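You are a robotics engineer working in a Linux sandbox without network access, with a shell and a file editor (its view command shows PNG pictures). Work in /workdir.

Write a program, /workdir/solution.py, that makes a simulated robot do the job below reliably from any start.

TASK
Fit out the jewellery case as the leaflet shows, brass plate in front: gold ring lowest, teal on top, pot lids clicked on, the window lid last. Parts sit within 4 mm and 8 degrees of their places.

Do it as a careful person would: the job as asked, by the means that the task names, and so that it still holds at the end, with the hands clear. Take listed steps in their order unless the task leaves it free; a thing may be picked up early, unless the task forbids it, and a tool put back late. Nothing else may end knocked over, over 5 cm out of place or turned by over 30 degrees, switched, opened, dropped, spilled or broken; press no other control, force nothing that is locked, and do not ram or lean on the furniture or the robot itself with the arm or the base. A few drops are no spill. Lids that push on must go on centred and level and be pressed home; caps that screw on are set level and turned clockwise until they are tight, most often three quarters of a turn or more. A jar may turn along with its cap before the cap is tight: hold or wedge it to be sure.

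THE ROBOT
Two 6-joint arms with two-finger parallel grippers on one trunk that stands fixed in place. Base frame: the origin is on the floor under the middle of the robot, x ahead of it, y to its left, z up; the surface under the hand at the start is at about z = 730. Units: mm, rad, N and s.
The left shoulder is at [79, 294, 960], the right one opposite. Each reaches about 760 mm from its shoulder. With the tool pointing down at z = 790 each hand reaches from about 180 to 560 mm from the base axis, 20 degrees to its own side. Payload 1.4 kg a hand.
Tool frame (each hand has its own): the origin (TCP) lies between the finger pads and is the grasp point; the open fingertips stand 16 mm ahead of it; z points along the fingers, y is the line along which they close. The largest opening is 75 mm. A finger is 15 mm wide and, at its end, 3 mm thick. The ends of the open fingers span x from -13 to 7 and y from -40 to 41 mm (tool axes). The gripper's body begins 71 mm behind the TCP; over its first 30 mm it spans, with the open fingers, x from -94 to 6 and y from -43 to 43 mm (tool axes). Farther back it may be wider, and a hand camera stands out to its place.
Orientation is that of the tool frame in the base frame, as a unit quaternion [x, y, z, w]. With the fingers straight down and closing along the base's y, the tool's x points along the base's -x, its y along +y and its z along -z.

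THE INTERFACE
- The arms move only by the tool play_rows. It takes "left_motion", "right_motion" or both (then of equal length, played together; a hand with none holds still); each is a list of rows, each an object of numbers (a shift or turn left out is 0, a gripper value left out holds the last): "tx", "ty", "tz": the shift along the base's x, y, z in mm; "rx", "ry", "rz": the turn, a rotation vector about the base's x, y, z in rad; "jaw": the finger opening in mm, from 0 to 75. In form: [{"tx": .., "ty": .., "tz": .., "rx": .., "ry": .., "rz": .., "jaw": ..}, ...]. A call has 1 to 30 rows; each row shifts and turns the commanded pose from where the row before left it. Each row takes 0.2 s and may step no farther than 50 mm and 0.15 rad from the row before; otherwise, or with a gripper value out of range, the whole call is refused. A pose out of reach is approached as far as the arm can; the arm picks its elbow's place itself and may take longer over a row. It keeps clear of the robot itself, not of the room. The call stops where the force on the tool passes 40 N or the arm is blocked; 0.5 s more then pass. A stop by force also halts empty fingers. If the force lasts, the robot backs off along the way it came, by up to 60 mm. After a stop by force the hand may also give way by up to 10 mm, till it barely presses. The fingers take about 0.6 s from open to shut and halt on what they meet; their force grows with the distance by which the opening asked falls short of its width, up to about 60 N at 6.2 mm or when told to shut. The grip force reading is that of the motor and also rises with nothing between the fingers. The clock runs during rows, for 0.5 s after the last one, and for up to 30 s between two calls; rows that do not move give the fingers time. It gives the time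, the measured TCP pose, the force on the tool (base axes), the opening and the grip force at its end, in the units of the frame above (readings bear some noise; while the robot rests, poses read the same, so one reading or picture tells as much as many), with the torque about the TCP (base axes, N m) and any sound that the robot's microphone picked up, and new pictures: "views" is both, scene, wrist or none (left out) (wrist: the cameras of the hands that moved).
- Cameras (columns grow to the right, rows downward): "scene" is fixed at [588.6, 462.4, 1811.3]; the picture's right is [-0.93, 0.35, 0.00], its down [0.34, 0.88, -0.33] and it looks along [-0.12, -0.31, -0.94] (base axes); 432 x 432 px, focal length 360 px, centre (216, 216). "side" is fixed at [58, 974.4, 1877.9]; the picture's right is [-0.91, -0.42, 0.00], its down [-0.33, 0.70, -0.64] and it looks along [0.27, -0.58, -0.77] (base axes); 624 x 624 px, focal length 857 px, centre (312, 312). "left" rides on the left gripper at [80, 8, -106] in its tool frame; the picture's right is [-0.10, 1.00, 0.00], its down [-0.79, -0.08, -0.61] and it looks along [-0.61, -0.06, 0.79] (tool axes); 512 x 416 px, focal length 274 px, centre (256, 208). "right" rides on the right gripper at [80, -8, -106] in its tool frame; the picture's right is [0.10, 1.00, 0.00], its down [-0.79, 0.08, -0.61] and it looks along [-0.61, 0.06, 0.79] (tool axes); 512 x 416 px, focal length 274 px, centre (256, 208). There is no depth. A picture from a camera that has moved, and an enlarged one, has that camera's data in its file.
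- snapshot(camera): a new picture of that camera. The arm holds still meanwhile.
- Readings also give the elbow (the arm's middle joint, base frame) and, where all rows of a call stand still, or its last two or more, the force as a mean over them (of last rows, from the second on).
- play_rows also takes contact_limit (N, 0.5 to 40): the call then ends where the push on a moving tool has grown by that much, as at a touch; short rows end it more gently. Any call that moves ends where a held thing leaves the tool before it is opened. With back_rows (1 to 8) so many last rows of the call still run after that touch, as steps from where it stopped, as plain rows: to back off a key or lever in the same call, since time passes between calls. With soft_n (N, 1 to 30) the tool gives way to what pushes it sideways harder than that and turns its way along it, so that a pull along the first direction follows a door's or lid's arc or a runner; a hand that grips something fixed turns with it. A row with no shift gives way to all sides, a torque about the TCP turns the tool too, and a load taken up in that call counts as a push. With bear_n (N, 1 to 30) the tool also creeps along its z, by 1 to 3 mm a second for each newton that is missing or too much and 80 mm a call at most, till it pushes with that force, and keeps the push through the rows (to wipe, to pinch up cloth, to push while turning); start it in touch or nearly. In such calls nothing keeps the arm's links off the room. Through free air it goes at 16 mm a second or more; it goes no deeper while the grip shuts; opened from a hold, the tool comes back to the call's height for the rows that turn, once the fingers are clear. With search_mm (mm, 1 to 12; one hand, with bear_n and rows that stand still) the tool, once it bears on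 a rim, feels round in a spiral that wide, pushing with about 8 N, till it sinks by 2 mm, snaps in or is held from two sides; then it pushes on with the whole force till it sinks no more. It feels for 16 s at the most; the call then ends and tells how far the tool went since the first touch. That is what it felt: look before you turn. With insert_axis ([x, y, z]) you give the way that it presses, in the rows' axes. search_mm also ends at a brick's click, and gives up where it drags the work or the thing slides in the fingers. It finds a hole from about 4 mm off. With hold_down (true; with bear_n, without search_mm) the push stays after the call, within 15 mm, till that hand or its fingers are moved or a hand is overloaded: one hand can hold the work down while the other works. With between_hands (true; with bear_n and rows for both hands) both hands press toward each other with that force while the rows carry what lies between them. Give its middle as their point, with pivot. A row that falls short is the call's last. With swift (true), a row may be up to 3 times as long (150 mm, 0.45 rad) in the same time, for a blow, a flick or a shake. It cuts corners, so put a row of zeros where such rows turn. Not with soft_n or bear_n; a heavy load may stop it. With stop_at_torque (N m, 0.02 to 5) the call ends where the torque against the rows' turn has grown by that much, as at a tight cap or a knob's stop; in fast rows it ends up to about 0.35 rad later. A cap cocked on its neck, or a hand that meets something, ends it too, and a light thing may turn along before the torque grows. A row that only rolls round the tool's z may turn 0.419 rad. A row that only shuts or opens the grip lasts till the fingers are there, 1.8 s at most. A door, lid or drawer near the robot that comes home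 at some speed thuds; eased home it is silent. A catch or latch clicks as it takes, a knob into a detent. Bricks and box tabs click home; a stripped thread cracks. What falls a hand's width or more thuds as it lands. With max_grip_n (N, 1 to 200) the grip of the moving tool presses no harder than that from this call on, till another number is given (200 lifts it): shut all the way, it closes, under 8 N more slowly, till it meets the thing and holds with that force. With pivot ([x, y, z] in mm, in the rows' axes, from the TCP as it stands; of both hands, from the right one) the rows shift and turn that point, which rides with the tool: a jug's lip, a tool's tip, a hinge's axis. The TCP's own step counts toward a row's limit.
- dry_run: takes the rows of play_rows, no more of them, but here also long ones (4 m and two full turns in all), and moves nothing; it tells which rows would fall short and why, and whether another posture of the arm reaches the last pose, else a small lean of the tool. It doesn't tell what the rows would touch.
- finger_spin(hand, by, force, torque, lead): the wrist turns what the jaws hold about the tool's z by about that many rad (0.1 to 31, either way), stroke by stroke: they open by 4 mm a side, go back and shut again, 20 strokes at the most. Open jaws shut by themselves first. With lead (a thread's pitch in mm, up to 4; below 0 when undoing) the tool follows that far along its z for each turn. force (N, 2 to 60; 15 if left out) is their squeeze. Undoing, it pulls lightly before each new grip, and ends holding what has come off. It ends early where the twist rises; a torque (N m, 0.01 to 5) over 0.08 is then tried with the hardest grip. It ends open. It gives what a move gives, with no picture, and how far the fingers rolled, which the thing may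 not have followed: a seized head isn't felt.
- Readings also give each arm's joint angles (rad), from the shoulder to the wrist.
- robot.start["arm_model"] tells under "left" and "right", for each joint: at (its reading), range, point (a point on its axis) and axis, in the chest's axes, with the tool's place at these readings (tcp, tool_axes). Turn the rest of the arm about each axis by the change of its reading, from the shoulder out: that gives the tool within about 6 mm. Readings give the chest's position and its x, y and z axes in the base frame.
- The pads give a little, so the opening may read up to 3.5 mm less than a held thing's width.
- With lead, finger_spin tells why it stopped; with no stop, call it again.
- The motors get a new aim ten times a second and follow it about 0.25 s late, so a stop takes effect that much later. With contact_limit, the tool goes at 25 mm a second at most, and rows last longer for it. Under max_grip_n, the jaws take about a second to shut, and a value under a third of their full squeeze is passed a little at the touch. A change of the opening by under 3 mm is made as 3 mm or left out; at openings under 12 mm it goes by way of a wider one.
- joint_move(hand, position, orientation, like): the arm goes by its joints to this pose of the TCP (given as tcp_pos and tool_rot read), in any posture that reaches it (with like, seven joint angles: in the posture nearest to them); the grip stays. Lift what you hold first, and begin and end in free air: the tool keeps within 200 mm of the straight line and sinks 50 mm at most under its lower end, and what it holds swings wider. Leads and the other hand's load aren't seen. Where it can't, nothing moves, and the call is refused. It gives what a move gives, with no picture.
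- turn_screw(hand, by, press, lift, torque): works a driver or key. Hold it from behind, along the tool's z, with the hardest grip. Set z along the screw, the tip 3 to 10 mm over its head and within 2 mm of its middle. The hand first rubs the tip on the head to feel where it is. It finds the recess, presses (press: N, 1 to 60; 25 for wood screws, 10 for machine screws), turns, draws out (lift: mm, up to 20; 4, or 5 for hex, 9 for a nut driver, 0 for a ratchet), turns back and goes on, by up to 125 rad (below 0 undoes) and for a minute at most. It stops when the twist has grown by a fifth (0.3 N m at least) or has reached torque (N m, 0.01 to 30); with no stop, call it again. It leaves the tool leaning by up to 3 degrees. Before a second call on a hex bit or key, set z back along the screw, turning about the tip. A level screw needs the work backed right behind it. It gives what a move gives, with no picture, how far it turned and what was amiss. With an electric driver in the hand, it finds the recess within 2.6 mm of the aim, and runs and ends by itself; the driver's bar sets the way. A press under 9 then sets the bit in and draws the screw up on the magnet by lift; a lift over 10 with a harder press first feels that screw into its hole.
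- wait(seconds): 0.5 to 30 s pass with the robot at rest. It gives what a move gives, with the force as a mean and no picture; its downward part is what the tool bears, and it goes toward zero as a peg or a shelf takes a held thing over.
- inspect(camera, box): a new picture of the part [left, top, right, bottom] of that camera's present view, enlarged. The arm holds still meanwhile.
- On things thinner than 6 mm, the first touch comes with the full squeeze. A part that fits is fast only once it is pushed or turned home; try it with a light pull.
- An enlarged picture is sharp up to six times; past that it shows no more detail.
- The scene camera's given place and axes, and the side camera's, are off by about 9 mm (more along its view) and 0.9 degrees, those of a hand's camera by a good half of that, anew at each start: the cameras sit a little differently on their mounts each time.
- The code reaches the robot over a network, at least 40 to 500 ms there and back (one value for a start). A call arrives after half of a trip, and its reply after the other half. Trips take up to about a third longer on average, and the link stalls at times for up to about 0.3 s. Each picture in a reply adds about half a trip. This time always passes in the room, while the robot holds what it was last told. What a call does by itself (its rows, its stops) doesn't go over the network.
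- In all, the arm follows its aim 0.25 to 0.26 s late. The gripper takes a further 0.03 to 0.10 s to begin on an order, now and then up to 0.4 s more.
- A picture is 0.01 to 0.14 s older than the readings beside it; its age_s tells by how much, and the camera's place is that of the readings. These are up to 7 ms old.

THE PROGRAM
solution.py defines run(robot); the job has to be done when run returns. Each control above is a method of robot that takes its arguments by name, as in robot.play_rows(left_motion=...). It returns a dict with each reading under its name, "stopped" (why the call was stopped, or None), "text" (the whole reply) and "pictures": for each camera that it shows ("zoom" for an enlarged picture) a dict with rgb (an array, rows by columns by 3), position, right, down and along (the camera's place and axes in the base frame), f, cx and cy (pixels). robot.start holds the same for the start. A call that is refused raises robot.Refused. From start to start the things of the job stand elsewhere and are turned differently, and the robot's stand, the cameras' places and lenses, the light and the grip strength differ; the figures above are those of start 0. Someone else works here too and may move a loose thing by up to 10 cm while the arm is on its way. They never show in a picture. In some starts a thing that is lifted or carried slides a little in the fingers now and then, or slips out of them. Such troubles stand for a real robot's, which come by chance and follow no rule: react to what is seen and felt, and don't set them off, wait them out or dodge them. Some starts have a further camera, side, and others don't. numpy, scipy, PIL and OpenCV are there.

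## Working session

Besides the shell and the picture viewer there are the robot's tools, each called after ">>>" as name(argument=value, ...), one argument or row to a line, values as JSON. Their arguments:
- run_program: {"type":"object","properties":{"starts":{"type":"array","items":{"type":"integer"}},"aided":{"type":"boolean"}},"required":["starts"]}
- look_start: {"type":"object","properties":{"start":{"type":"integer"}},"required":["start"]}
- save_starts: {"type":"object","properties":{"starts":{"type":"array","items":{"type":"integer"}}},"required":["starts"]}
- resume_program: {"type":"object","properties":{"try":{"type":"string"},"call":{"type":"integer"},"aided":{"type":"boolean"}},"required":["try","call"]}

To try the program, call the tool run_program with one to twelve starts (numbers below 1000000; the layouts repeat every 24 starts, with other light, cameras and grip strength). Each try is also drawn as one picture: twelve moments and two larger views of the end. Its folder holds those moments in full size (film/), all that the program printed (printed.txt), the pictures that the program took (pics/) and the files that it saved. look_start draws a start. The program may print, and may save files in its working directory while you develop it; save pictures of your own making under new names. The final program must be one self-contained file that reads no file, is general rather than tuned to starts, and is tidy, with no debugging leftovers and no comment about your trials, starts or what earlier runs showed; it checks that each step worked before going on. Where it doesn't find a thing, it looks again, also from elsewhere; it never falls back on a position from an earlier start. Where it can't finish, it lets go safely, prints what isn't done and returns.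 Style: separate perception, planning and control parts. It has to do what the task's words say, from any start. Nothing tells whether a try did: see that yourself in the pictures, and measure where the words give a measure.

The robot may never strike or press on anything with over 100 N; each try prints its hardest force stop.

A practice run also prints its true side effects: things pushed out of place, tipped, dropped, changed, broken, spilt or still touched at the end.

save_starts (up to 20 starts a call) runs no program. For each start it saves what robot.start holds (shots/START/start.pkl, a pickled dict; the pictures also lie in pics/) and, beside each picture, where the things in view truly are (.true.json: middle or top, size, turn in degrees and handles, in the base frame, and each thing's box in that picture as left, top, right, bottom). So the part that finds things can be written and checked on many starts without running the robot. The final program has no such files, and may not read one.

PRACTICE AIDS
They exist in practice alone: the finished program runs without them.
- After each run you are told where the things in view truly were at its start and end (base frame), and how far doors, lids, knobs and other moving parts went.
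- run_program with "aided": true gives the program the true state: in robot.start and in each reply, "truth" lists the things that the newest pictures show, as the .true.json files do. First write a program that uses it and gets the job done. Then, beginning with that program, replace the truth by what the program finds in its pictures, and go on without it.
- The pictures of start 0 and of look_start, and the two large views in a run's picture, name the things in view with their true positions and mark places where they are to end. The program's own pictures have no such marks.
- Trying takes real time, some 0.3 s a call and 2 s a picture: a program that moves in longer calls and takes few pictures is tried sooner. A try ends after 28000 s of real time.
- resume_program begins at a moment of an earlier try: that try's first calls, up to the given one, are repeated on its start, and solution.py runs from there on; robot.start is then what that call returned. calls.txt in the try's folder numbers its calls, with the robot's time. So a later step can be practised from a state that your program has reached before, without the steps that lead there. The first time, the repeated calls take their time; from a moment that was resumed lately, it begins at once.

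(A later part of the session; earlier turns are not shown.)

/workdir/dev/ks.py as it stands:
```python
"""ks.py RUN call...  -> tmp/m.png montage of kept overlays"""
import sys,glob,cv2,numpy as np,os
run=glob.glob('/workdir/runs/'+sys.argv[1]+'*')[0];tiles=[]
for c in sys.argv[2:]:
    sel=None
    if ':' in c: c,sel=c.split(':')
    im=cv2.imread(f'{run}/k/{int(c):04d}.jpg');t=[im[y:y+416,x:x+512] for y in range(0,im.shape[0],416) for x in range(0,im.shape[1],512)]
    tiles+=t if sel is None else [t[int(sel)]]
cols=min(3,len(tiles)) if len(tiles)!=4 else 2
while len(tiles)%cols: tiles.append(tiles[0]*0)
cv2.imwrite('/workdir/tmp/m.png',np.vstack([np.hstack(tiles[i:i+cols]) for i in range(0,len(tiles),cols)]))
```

View /workdir/tmp/m1.png

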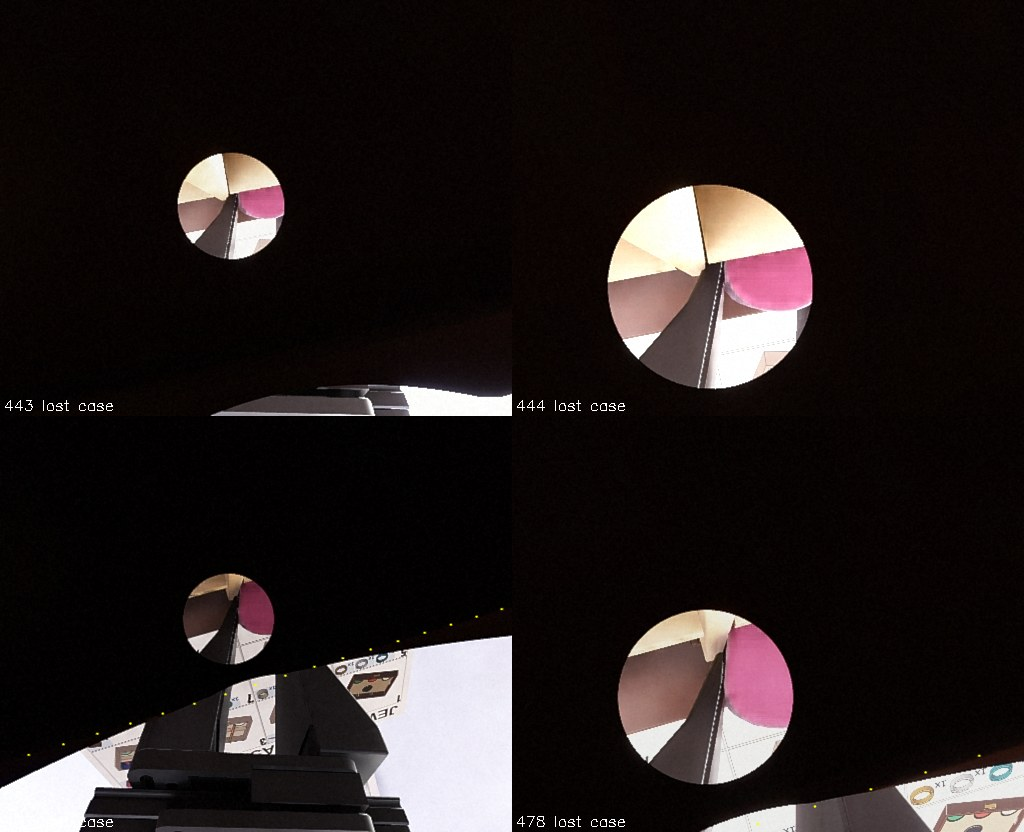

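```bash
cd /workdir; grep "plan .* pot\|GATE .* pot\|TROUBLE\|examine .* pot\|heard\|pressed" runs/032_start{48,53,55}/out.txt | awk -F'[:|]' '$2>900' | cut -d/ -f2- | sed 's/out.txt://' | cut -c5-170
```

```text
start48/1039|  plan green pot L w44 o64 s23/22 h0 t0 c1.5
start48/1055|  replan green pot L w44 o64 s22/23 h0 t0 c1.5
start48/1070|   GATE green pot 50 try 0 to 7.1: 8.0 8.7 [ -0.4   1.5   8.0 -21.6  -3.2   0.1]
start48/1083|   GATE green pot 3 try 0 to -1.0: 3.8 4.4 [  0.7  -0.3   3.8 -17.6  -7.9   0.1]
start48/1095|   GATE green pot 3 try 1 to -1.0: 2.9 3.4 [-0.9 -1.9  2.9 -6.9 -8.8  0.1]
start48/1117|   GATE green pot 3 try 2 to -1.0: 3.6 4.1 [  0.1   1.1   3.6  21.4 -22.8   0.2]
start48/1141|   GATE green pot 3 try 3 to -1.0: -0.1 0.2 [ -0.1  -0.7  -0.1  21.1 -13.3   0.1]
start48/1147|  examine green pot left 72 192 [ 0.4  0.9 -1.6  1.1 -0.3 -0.0]
start48/1147|  plan red pot R w44 o64 s8/8 halt(357,51)t0 c3.6
start48/1150|  plan red pot R w44 o64 s8/8 halt(357,51)t0 c3.6
start48/1175|  plan red pot L w44 o64 s8/7 h0 t0 c0.5
start48/1205|   GATE red pot 50 try 0 to 7.1: 7.1 8.1 [ 0.3 -0.0  7.1 -7.1 46.5 -0.1]
start48/1227|   GATE red pot 3 try 0 to -1.0: 3.2 3.7 [  1.0  -0.5   3.2  -8.2 -19.8  -0.0]
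start48/1241|   GATE red pot 3 try 1 to -1.0: 0.0 0.2 [-0.9  0.4  0.0 -6.2 -5.1 -0.0]
start48/1247|  examine red pot left 64 192 [-1.1 -0.6  0.6 -1.7  0.5  0.0]
start48/1247|  plan white pot L w44 o64 s30/30 h0 t0 c1.6
start48/1250|  plan white pot L w44 o64 s30/30 h0 t0 c1.6
start48/1277|   GATE white pot 50 try 0 to 7.1: 7.1 7.6 [  0.7   0.5   7.1   1.1  19.3   0.2]
start48/1291|   GATE white pot 3 try 0 to -1.0: 4.0 5.0 [ -0.0  -0.5   4.0 -17.0 -46.2  -0.4]
start48/1305|   GATE white pot 3 try 1 to -1.0: 3.7 4.6 [  0.6  -0.5   3.7 -16.9 -40.1  -0.3]
start48/1317|   GATE white pot 3 try 2 to -1.0: 3.3 4.0 [  1.6   1.0   3.3 -19.4 -29.2  -0.2]
start48/1339|   GATE white pot 3 try 3 to -1.0: 3.2 3.6 [  0.9  -0.0   3.2 -23.2 -14.7  -0.2]
start48/1359|   GATE white pot 3 try 4 to -1.0: 2.7 3.0 [  1.9  -0.1   2.7   4.9 -12.8  -0.1]
start48/1393|   GATE white pot 3 try 5 to -1.0: 3.1 3.4 [  5.0  -0.8   3.1  -6.9 -15.8  -0.1]
start48/1405|   GATE white pot 3 try 6 to -1.0: -0.4 -0.0 [  0.4   0.8  -0.4   3.0 -19.3  -0.1]
start48/1411|  examine white pot left 67 192 [-0.4 -0.6 -0.7 -0.9 -0.6 -0.0]
start48/1411|  plan green pot lid L w44 o64 s15/15 h0 t0 c0.5
start48/1470|   GATE green pot lid 6 try 0 to -1.0: 2.9 4.4 [  0.4   0.4   2.9 -44.2 -71.8   0.5]
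start48/1477|  examine green pot lid left 67 154 [ 0.1  0.7 -0.7 -1.9  1.0  0.0]
start48/1485|   pressed left 7 [-0.2 -0.2 -2.1] [ 6.5 -3.6  7.4]
start48/1486|    TEXT None ['heard: snap']
start48/1486|   pressed left 7 [ 0.0 -0.3 -0.9] [ 5.5 -3.3 11.7]
start48/1488|  plan red pot lid L w44 o64 s0/0 h0 t0 c0.6
start48/1520|   GATE red pot lid 6 try 0 to -1.0: 3.3 4.4 [  0.6  -0.7   3.3 -41.6 -48.3  -0.1]
start48/1543|   GATE red pot lid 6 try 1 to -1.0: 0.5 1.5 [  0.6   0.8   0.5  18.4 -46.2  -0.2]
start48/1550|  examine red pot lid left 74 147 [ 0.1 -0.2  1.0  1.0 -0.4 -0.0]
start48/1557|    TEXT None ['heard: snap']
start48/1557|   pressed left 7 [ 1.0  0.3  0.6] [-3.5  1.0 13.3]
start48/1559|  plan white pot lid L w44 o64 s30/30 h0 t0 c1.8
start48/1605|   GATE white pot lid 6 try 0 to -1.0: 2.2 3.1 [ -0.0  -0.9   2.2  38.3 -34.5   0.2]
start48/1613|  examine white pot lid left 68 160 [-0.3 -0.2  1.7  1.7  0.2 -0.0]
start48/1620|   pressed left 0 [ 0.7 -0.1 -0.6] [-1.2 -0.2 12.2]
start48/1621|    TEXT None ['heard: snap']
start48/1621|   pressed left 0 [ 1.3 -0.1  1.6] [-4.7  1.1 17.5]
start48/1636|  examine green pot lid left 64 162 [ 0.1 -0.0  0.8 -2.1  1.9  0.0]
start48/1637|  examine red pot lid left 57 181 [ 0.3 -0.2 -0.6 -1.6  0.8  0.0]
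start48/1639|  examine white pot lid left 76 134 [-0.2  0.7 -0.2  2.3  1.1  0.0]
start53/920| TROUBLE the left arm stopped: stopped in row 3 (left hand): the force on the tool passed its limit at 40 N (the readings are from after the stop); the co
start53/964|  plan green pot R w44 o64 s22/23 halt(415,57)t0 c4.9
start53/967|  plan green pot R w44 o64 s23/23 halt(415,57)t0 c4.8
start53/982|  replan green pot R w44 o64 s23/22 halt(415,57)t0 c4.6
start53/994|  plan green pot L w44 o64 s30/31 h0 t0 c1.4
start53/996|  plan green pot L w44 o64 s30/31 h0 t0 c1.4
start53/1026|   GATE green pot 50 try 0 to 7.1: 6.0 6.5 [  0.6  -0.8   6.0  -2.6 -25.6   0.1]
start53/1031|   GATE green pot 3 try 0 to -1.0: -0.4 0.0 [  0.4  -0.5  -0.4   1.4 -20.4   0.1]
start53/1037|  examine green pot left 81 245 [-0.9  0.0  0.2 -0.5  0.0 -0.0]
start53/1037|  plan red pot R w44 o64 s8/8 halt(414,-2)t0 c4.1
start53/1040|  plan red pot R w44 o64 s7/8 halt(414,-2)t0 c4.0
start53/1051|  replan red pot R w44 o64 s8/7 halt(414,-2)t0 c3.9
start53/1064|  plan red pot L w44 o64 s23/23 h0 t0 c0.9
start53/1093|   GATE red pot 50 try 0 to 7.1: 4.7 5.0 [-1.9  1.7  4.7 -6.9 -4.9 -0.0]
start53/1132|   GATE red pot 3 try 0 to -1.0: 3.7 4.5 [  2.6  -1.3   3.7 -21.6 -26.8  -0.1]
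start53/1142|   GATE red pot 3 try 1 to -1.0: 2.5 3.9 [  1.5  -0.8   2.5 -31.4 -49.1  -0.1]
start53/1160|   GATE red pot 3 try 2 to -1.0: 0.4 1.4 [  0.1   0.6   0.4 -14.0 -39.9   0.0]
start53/1166|  examine red pot left 86 255 [ 0.4  0.4  0.6 -0.2  0.4 -0.0]
start53/1166|  plan white pot R w44 o64 s15/15 halt(415,57)t0 c4.5
start53/1183|  replan white pot R w44 o64 s15/18 halt(415,57)t0 c4.4
start53/1198|  plan white pot L w44 o64 s15/16 h0 t0 c1.3
start53/1231|   GATE white pot 50 try 0 to 7.1: 4.0 4.4 [ -1.7   0.4   4.0  -4.0 -14.5   0.0]
start53/1242|   GATE white pot 3 try 0 to -1.0: -0.2 0.1 [ -0.2  -0.5  -0.2   0.1 -11.1   0.0]
start53/1248|  examine white pot left 82 212 [-0.3  0.0 -0.7 -0.1  0.3  0.0]
start53/1248|  plan green pot lid L w44 o64 s32/30 h0 t0 c2.7
start53/1298|   GATE green pot lid 6 try 0 to -1.0: 2.9 3.6 [ -0.0  -0.9   2.9 -32.4 -22.7   0.1]
start53/1305|  examine green pot lid left 66 175 [-1.0  0.5  2.2  0.5  0.7  0.0]
start53/1311|    TEXT None ['heard: snap']
start53/1311|   pressed left 30 [-0.4  0.6 -4.4] [-5.9  2.1 12.3]
start53/1313|  plan red pot lid L w44 o64 s23/22 h0 t0 c1.4
start53/1353|   GATE red pot lid 6 try 0 to -1.0: 2.7 3.3 [ -0.7  -0.9   2.7  -5.6 -32.1  -0.2]
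start53/1360|  examine red pot lid left 72 176 [ 0.8 -0.0  1.5 -0.1  0.2 -0.0]
start53/1366|    TEXT None ['heard: snap']
start53/1366|   pressed left 22 [ 0.5 -1.3 -1.6] [-10.4   3.0  11.9]
start53/1368|  plan white pot lid L w44 o64 s46/45 h0 t0 c3.9
start53/1416|   GATE white pot lid 6 try 0 to -1.0: 3.1 3.6 [-0.6 -0.4  3.1 27.9 -5.7  0.0]
start53/1424|  examine white pot lid left 72 171 [-0.1 -0.1 -0.0  0.1  0.8  0.0]
start53/1429|    TEXT None ['heard: snap']
start53/1449|  examine green pot lid left 56 177 [ 0.3  0.0  0.6 -0.7  2.2 -0.0]
start53/1451|  examine red pot lid left 62 175 [ 0.4  0.2  0.4 -0.2  1.1  0.0]
start53/1453|  examine white pot lid left 71 174 [-0.4  0.3  1.3 -0.0  1.0  0.0]
start55/908|   GATE green pot 50 try 0 to 7.1: 6.2 6.7 [ 1.6 -0.7  6.2  5.2 25.4 -0.1]
start55/916|   GATE green pot 3 try 0 to -1.0: 0.5 1.3 [ -0.6   0.6   0.5 -19.8 -24.0   0.0]
start55/922|  examine green pot left 74 192 [-0.1  1.0 -0.8  0.6 -0.3  0.0]
start55/922|  plan red pot L w44 o64 s31/30 h0 t0 c1.3
start55/948|   GATE red pot 50 try 0 to 7.1: 7.3 7.5 [-0.3 -0.1  7.3 -0.9 21.0 -0.0]
start55/957|   GATE red pot 3 try 0 to -1.0: -0.5 -0.2 [-0.4  0.3 -0.5 -5.8  2.2 -0.1]
start55/963|  examine red pot left 76 192 [-0.5 -0.3  0.2 -0.4  0.0 -0.0]
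start55/963|  plan white pot L w44 o64 s8/7 h0 t0 c1.4
start55/977|  replan white pot L w44 o64 s7/7 h0 t0 c2.2
start55/995|   GATE white pot 50 try 0 to 7.1: 6.6 7.3 [-1.3  1.3  6.6 36.8 26.7 -0.1]
start55/1010|   GATE white pot 3 try 0 to -1.0: 0.8 1.7 [  1.0  -0.4   0.8  -8.1 -32.6   0.2]
start55/1016|  examine white pot left 70 192 [ 0.8 -0.2  0.2 -0.2  0.4 -0.0]
start55/1016|  plan green pot lid L w44 o64 s1/1 h0 t0 c0.3
start55/1066|   GATE green pot lid 6 try 0 to -1.0: 2.2 3.5 [ -0.2  -0.1   2.2 -42.1 -42.6   0.1]
start55/1073|  examine green pot lid left 69 159 [ 0.1 -0.5  1.3  0.7  0.2  0.0]
start55/1080|    TEXT None ['heard: snap']
start55/1080|   pressed left 1 [ 0.9 -0.4 -1.2] [-0.8  0.8 13.9]
start55/1082|  plan red pot lid L w44 o64 s1/1 h0 t0 c0.4
start55/1118|   GATE red pot lid 6 try 0 to -1.0: 2.9 4.7 [  0.8  -0.2   2.9 -32.4 -83.2   0.1]
start55/1125|  examine red pot lid left 64 153 [-0.6 -0.2  4.2 -0.7 -0.4 -0.0]
start55/1127|  examine red pot lid left 65 331 [ 0.5 -0.3  2.8 -0.6 -5.0  0.0]
start55/1127|  plan red pot lid L w44 o64 s4/7 h0 t0 c0.4
start55/1162|   GATE red pot lid 6 try 0 to -1.0: 5.2 5.7 [ -0.7   0.5   5.2  -4.3 -20.9   0.1]
start55/1225|   GATE red pot lid 6 try 1 to -1.0: 5.5 5.9 [  0.0   0.2   5.5 -13.5  -9.3  -0.0]
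start55/1264|   GATE red pot lid 6 try 2 to -1.0: 5.5 6.4 [  2.6   0.9   5.5 -11.6 -40.5   0.2]
start55/1294|   GATE red pot lid 6 try 3 to -1.0: 6.5 7.2 [ -0.0  -1.2   6.5 -15.9 -32.3  -0.0]
start55/1314|   GATE red pot lid 6 try 4 to -1.0: 6.3 7.0 [  0.9  -0.4   6.3 -14.4 -27.7  -0.1]
start55/1334|   GATE red pot lid 6 try 5 to -1.0: 6.3 6.9 [  0.8  -0.7   6.3 -13.2 -26.0  -0.1]
start55/1353|   GATE red pot lid 6 try 6 to -1.0: 6.8 7.2 [ -0.2   0.7   6.8 -13.2 -16.5  -0.1]
start55/1353| TROUBLE the red pot lid does not go in
start55/1389|   GATE red pot lid 6 try 0 to -1.0: 4.6 5.8 [  0.7   3.0   4.6 -42.4 -40.1   0.0]
start55/1407|   GATE red pot lid 6 try 1 to -1.0: 5.5 6.4 [  0.2   1.8   5.5  -9.6 -38.1   0.1]
```

```bash
cd /workdir; awk -F'|' '$1>=1112 && $1<=1228' runs/032_start55/out.txt | cut -c1-150 | grep -v "  case\|sink"; python3 dev/ks.py 032_start55 1125:1 1127:1 1162:1 1162:2 1225:1 1225:2
```

```text
1113|   swung 2.8 of 4.0 [ 1.7 -0.3  2.8  0.1 -0.0 -0.0] 1.1
1118|   load 69 325 [ 0.3  0.1 -0.6  3.2  4.1 -0.1] gap 42.2
1118|   onto 83 119 [-0.0 -0.1  0.1 -5.8 -0.1  0.0]
1118|   GATE red pot lid 6 try 0 to -1.0: 2.9 4.7 [  0.8  -0.2   2.9 -32.4 -83.2   0.1]
1125|  examine red pot lid left 64 153 [-0.6 -0.2  4.2 -0.7 -0.4 -0.0]
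1127|  examine red pot lid left 65 331 [ 0.5 -0.3  2.8 -0.6 -5.0  0.0]
1127|  plan red pot lid L w44 o64 s4/7 h0 t0 c0.4
1131|    trim 0 [-0.4  0.8 -1.1  7.3 -3.0 -4.1]
1135|   gap 42.6 of 44 56.4
1138|   helper [-216.3 -246.6  193.5]
1142|   load 55 337 [-1.4  0.0 -3.7 -1.4 24.4 -0.5] gap 42.6
1142|   onto 29 322 [ -0.3   0.1  -0.2   3.8 -13.5   0.3]
1142|   line up [  -3.9    2.1  -36.2  -42.1 -100.5   -0.0]
1144|    trim 1 [-0.1 -0.3  0.5  2.7  3.5 -4.5]
1147|   load 62 340 [ 0.6  0.1 -1.0 -2.5 -3.4 -0.5] gap 42.6
1147|   onto 43 152 [ 0.5 -0.1 -0.1  0.8  2.4 -0.0]
1147|    poise [ 7.8 -1.4  0.0 -0.0 -0.2 -0.0] -0.2
1148|    poise [-1.7 -0.8  0.0 -0.0  0.3 -0.0] 0.9
1149|    poise [-1.4  0.8  0.0  0.1  0.3 -0.0] 0.8
1150|    poise [-0.9  0.8  0.0  0.1  0.3 -0.0] 0.7
1153|   load 61 341 [-0.0  0.0  0.0 -2.5 -1.9 -0.5] gap 42.6
1153|   onto 39 198 [ 0.6  0.4 -0.4  3.4 -1.9  0.2]
1153|    poise [ 0.5  1.1  0.0 -0.0  0.3 -0.0] 0.3
1156|   swung 1.7 of 4.0 [ 3.0  1.0  1.7 -0.0  0.1 -0.0] 4.7
1162|   load 62 348 [-0.2  0.1  0.2 -2.1 -6.1 -0.4] gap 42.6
1162|   onto 53 116 [-0.0  0.1 -0.0 -7.9  1.8 -0.5]
1162|   GATE red pot lid 6 try 0 to -1.0: 5.2 5.7 [ -0.7   0.5   5.2  -4.3 -20.9   0.1]
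1162|    poise [ 0.2 -0.5  0.0 -0.1 -1.3 -0.0] 5.7
1163|    poise [-6.4 -0.4  0.0 -0.1 -0.9 -0.0] 0.7
1164|    poise [-2.0  0.3  0.0 -0.1 -1.2 -0.0] -0.3
1165|    poise [ 0.5 -0.3  0.0 -0.1 -1.4 -0.0] -2.3
1166|    poise [ 0.9 -0.3  0.0 -0.1 -1.4 -0.0] -1.8
1167|    poise [ 0.9  0.2  0.0 -0.1 -1.4 -0.0] -1.8
1168|    poise [ 0.9  0.2  0.0 -0.1 -1.4 -0.0] -1.6
1169|    poise [ 1.5 -0.5  0.0 -0.1 -1.4 -0.0] 0.9
1173|   load 61 344 [-0.2 -0.1  0.2  1.2 -7.7  0.3] gap 42.6
1173|   onto 33 187 [ 0.8  0.1 -0.5  4.6  0.5  0.3]
1173|    poise [-1.6  1.1  0.0 -0.1 -1.1 -0.0] 1.9
1174|    poise [-4.8 -1.1  0.0 -0.1 -0.9  0.0] 2.4
1175|    poise [ 1.6 -0.0  0.0 -0.1 -1.3  0.0] 1.1
1176|    poise [ 0.8  0.1  0.0 -0.1 -1.3  0.0] -1.0
1177|    poise [-2.6  0.0  0.0 -0.1 -1.1  0.0] -0.5
1178|    poise [-0.6  0.1  0.0 -0.1 -1.2  0.0] -1.0
1179|    poise [-0.1  0.2  0.0 -0.1 -1.2  0.0] -1.3
1180|    poise [ 0.1 -0.7  0.0 -0.1 -1.2  0.0] -1.7
1184|   load 57 339 [ 0.1  0.1  0.0 -3.6  2.3 -0.8] gap 42.6
1184|   onto 37 207 [-0.7 -0.4  0.1  2.9 -8.6  0.4]
1184|    poise [-0.7 -2.4  0.0 -0.1 -1.2 -0.0] -1.5
1185|    poise [-0.2 -1.7  0.0 -0.0 -1.3  0.0] 1.2
1186|    poise [-0.3 -0.1  0.0  0.1 -1.3  0.0] 0.9
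1187|    poise [-0.2 -0.0  0.0  0.1 -1.3  0.0] -3.3
1188|    poise [-0.2  0.0  0.0  0.1 -1.3  0.0] -2.0
1189|    poise [-0.3  0.1  0.0  0.1 -1.3  0.0] 0.9
1190|    poise [ 0.4  0.3  0.0  0.1 -1.3  0.0] 1.1
1191|    poise [ 0.4  0.3  0.0  0.1 -1.3  0.0] 0.7
1195|   load 60 339 [ 0.2  0.0 -0.4  0.6 12.2  0.1] gap 42.4
1195|   onto 35 192 [ 0.1 -0.0  0.1  8.9  3.8  0.6]
1195|    poise [ 0.5  0.6  0.0  0.3 -1.5  0.0] 0.9
1196|    poise [ 0.5  0.1  0.0  0.3 -1.5  0.0] -1.4
1197|    poise [ 0.5 -0.1  0.0  0.3 -1.5  0.0] -2.9
1198|    poise [ 0.4 -0.2  0.0  0.3 -1.5  0.0] -2.3
1199|    poise [ 0.4 -0.2  0.0  0.3 -1.5  0.0] -2.3
1200|    poise [ 0.5 -0.2  0.0  0.3 -1.5  0.0] 4.4
1201|    poise [ 1.9  0.1  0.0  0.3 -1.6  0.0] -0.1
1202|    poise [-1.0 -0.4  0.0  0.3 -1.4  0.0] -1.5
1206|   load 57 339 [ -0.4  -0.0   0.5  -5.5 -16.5  -1.2] gap 42.4
1206|   onto 33 198 [ 0.3 -0.0 -0.1  9.2 -6.3  0.5]
1206|    poise [-1.9 -0.4  0.0  0.1 -1.1  0.0] 0.6
1207|    poise [-1.2 -0.4  0.0  0.2 -1.1  0.0] 1.4
1208|    poise [-1.2  0.3  0.0  0.1 -1.1 -0.0] 1.3
1209|    poise [-1.3 -0.5  0.0  0.2 -1.1  0.0] 1.4
1210|    poise [-1.2 -0.5  0.0  0.2 -1.1  0.0] 1.4
1211|    poise [-1.3  0.5  0.0  0.2 -1.1 -0.0] 1.6
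1212|    poise [ 0.3 -0.2  0.0  0.2 -1.2  0.0] -1.1
1213|    poise [ 1.2 -0.2  0.0  0.2 -1.3  0.0] -1.5
1217|   load 57 338 [ 0.4 -0.0 -0.3  6.1 18.8  1.2] gap 42.4
1217|   onto 36 203 [ 0.2  0.5 -0.3 -6.9 -5.2 -1.0]
1220|   swung 0.9 of 4.0 [ 1.4 -0.2  0.9  0.3 -1.7  0.0] 1.9
1225|   load 63 345 [-0.0  0.0 -0.1  1.5 -4.7  0.3] gap 42.4
1225|   onto 35 123 [-0.3 -0.0  0.2  8.0  3.3  1.0]
1225|   GATE red pot lid 6 try 1 to -1.0: 5.5 5.9 [  0.0   0.2   5.5 -13.5  -9.3  -0.0]
1225|    poise [-0.2  0.9  0.0  0.2 -1.5  0.0] 5.4
1226|    poise [-7.2 -2.0  0.0  0.1 -1.1  0.0] -3.7
1227|    poise [ 1.9 -1.1  0.0  0.0 -0.8 -0.0] 3.0
1228|    poise [ 0.6  2.5  0.0  0.2 -0.7 -0.0] -6.2
```

View /workdir/tmp/m.png

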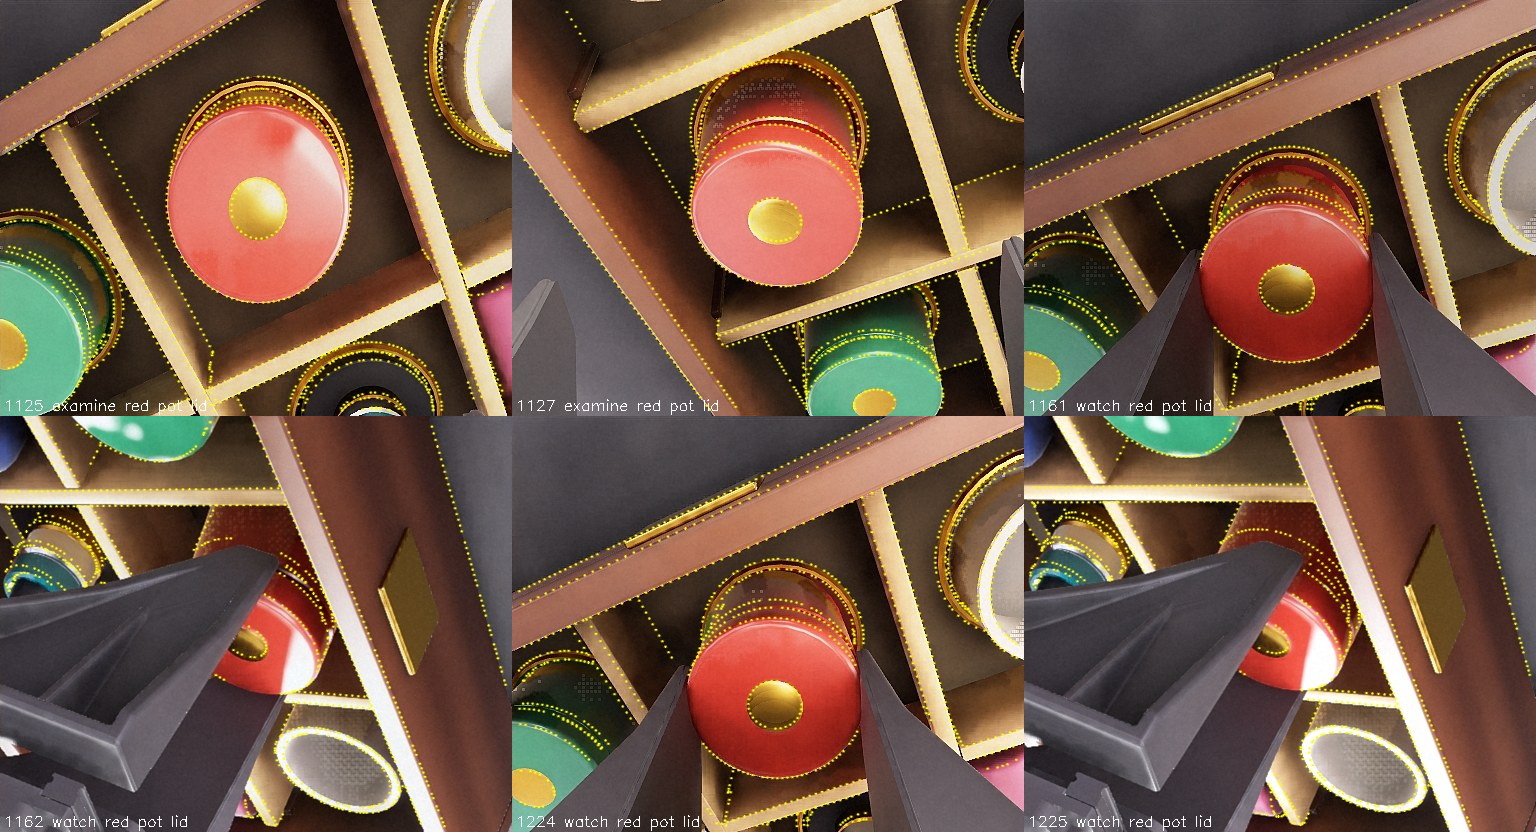

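```bash
cd /workdir; python3 dev/xs.py 032_start48:1083:x 032_start48:1227:x 032_start48:1291:x 032_start48:1305:x 032_start53:1132:x 032_start53:1142:x;  awk -F'|' '$1>=1277 && $1<=1318' runs/032_start48/out.txt | cut -c1-150; cat runs/032_start67/out.txt | cut -c1-200; ls runs/032_start67/pics
```

```text
032_start48:1083:x watch green pot 1083 gap 43.2 finger clearance 7.0 at [ -9.4 -67.7  40.7] part [-39.1 -76.7   9.8]
032_start48:1227:x watch red pot 1227 gap 41.9 finger clearance 9.3 at [-24.1 -26.7  44.5] part [-38.7  -0.5   9.2]
032_start48:1291:x watch white pot 1291 gap 41.9 finger clearance 6.0 at [-73.2 102.   60.3] part [-39.8  75.9  10. ]
032_start48:1305:x watch white pot 1305 gap 41.9 finger clearance 6.1 at [-72.5 102.   59.8] part [-39.1  75.9   9.7]
032_start53:1132:x watch red pot 1132 gap 42.8 finger clearance 7.3 at [-34.6 -28.1  42.6] part [-37.1  -1.2   9.7]
032_start53:1142:x watch red pot 1142 gap 42.8 finger clearance 7.1 at [-43.6  28.8  41.9] part [-38.2  -0.8   8.5]
1277|   case 62 1294 [-0.1 -0.0  0.3  2.7 -2.4 -1.1]
1277|   load 57 242 [ -0.8   0.1   1.0  -4.3 -10.6   4.5] gap 41.9
1277|   GATE white pot 50 try 0 to 7.1: 7.1 7.6 [  0.7   0.5   7.1   1.1  19.3   0.2]
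1277|    poise [ 1.8 -1.2  0.0  0.0 -1.5 -0.0] -0.0
1278|    poise [-2.3 -1.2  0.0  0.1 -0.8 -0.0] -3.7
1279|    poise [-0.7 -1.0  0.0  0.2 -0.1 -0.0] -0.5
1280|    poise [-0.8  2.4  0.0  0.4 -0.1 -0.0] -0.2
1281|    poise [-0.8  1.4  0.0  0.3 -0.1 -0.0] -0.3
1282|    poise [-0.5  1.4  0.0  0.3 -0.1 -0.0] -0.1
1283|    poise [-0.4  1.4  0.0  0.3 -0.1 -0.0] -0.1
1284|    poise [-0.0  0.2  0.0  0.2 -0.1 -0.0] 0.1
1286|   case 62 1199 [ 1.1  0.1  0.5 -1.9 -0.9  0.3]
1286|   load 59 160 [ 0.2 -0.0 -0.1  2.8 -1.6 -2.9] gap 41.9
1286|    poise [ 1.2  0.8  0.0  0.3 -0.0  0.0] 0.5
1289|   swung -0.9 of 2.1 [ 0.6  0.9 -0.9  0.3  0.0  0.0] 2.8
1291|   case 64 1133 [-0.5 -0.0 -0.1 -0.3  2.1  0.2]
1291|   load 0 124 [  0.7  -0.0  -0.7  -0.1 -12.8   0.1] gap 41.9
1291|   GATE white pot 3 try 0 to -1.0: 4.0 5.0 [ -0.0  -0.5   4.0 -17.0 -46.2  -0.4]
1291|    poise [ 0.5  0.7  0.0  0.2  0.0  0.0] 3.2
1292|    poise [-4.5  0.7  0.0  0.2  0.3  0.0] -8.4
1293|    poise [-0.4 -0.9  0.0  0.2  0.1 -0.0] 1.8
1294|    poise [-0.4  1.6  0.0  0.3  0.1  0.0] -2.9
1295|    poise [-0.3 -1.1  0.0  0.2  0.1 -0.0] -3.6
1296|    poise [-0.5  2.9  0.0  0.4  0.1  0.0] -3.5
1297|    poise [-0.3  1.1  0.0  0.3  0.1  0.0] -3.5
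1298|    poise [-0.4  0.9  0.0  0.3  0.1  0.0] -3.6
1300|   case 60 1209 [ 0.3 -0.1 -0.1 -1.1 -0.4 -0.9]
1300|   load 59 250 [ 0.1 -0.0 -0.2 -2.1  8.9  2.2] gap 41.9
1300|    poise [ 0.5  0.9  0.0  0.3 -0.1  0.0] -3.9
1303|   swung -0.8 of 2.1 [-0.1  0.9 -0.8  0.3 -0.1  0.0] 2.2
1305|   case 63 1117 [-0.6 -0.0  0.0  0.5  1.7  0.6]
1305|   load 0 119 [ 0.2 -0.0  0.1  1.1 -1.8 -1.1] gap 41.9
1305|   GATE white pot 3 try 1 to -1.0: 3.7 4.6 [  0.6  -0.5   3.7 -16.9 -40.1  -0.3]
1305|    poise [ 0.0  1.4  0.0  0.3 -0.1  0.0] 3.4
1306|    poise [ 0.0  0.1  0.0  0.2 -0.1 -0.0] -4.9
1308|   case 60 1195 [-0.6  0.1 -0.9  0.2  1.8 -0.4]
1308|   load 53 247 [-0.0 -0.1  0.3  1.8 15.5 -1.9] gap 41.9
1308|    poise [-0.5  0.2  0.0  0.4 -0.3  0.0] -5.5
1309|    poise [-0.6  0.2  0.0  0.4 -0.3  0.0] 2.8
1310|    poise [ 0.5  0.1  0.0  0.4 -0.4  0.0] -1.6
1312|   case 62 1219 [ 1.1 -0.3  0.8  0.6 -4.4 -0.4]
1312|   load 58 184 [-0.7 -0.1  0.9  0.9 -5.1 -0.9] gap 41.9
1312|    poise [-0.0 -0.7  0.0  0.4 -0.3  0.0] -0.6
1315|   swung -0.6 of 2.1 [-0.6 -1.1 -0.6  0.3 -0.3 -0.0] 2.4
1317|   case 63 1125 [-0.5  0.1  0.3 -0.4  1.8  0.4]
1317|   load 0 126 [ 0.7  0.1 -0.7 -1.2  1.3  1.3] gap 41.9
1317|   GATE white pot 3 try 2 to -1.0: 3.3 4.0 [  1.6   1.0   3.3 -19.4 -29.2  -0.2]
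1317|    poise [-2.3 -2.7  0.0  0.3 -0.3  0.0] 3.8
1318|    poise [-2.8  1.0  0.0  0.5 -0.3  0.0] -5.0
2|   sight left 81 26 564 [ 51.7 -33.7  -0.0]
3|   sight left 87 66 92 [-138.9   91.7   12.3]
4|   sight left 81 90 40 [205.8 -13.5  -4.8]
5|   sight left 87 31 241 [-142.2    0.8    9.7]
6|   sight left 83 73 135 [ 33.6 -26.4  14.1]
6| GIVE UP the case was not found
8| END sim 41 real 59 cpu 10
000_left.json
000_left.png
000_right.json
000_right.png
000_scene.json
000_scene.png
000_side.json
000_side.png
002_left.json
002_left.png
004_left.json
004_left.png
006_left.json
006_left.png
008_left.json
008_left.png
010_left.json
010_left.png
```

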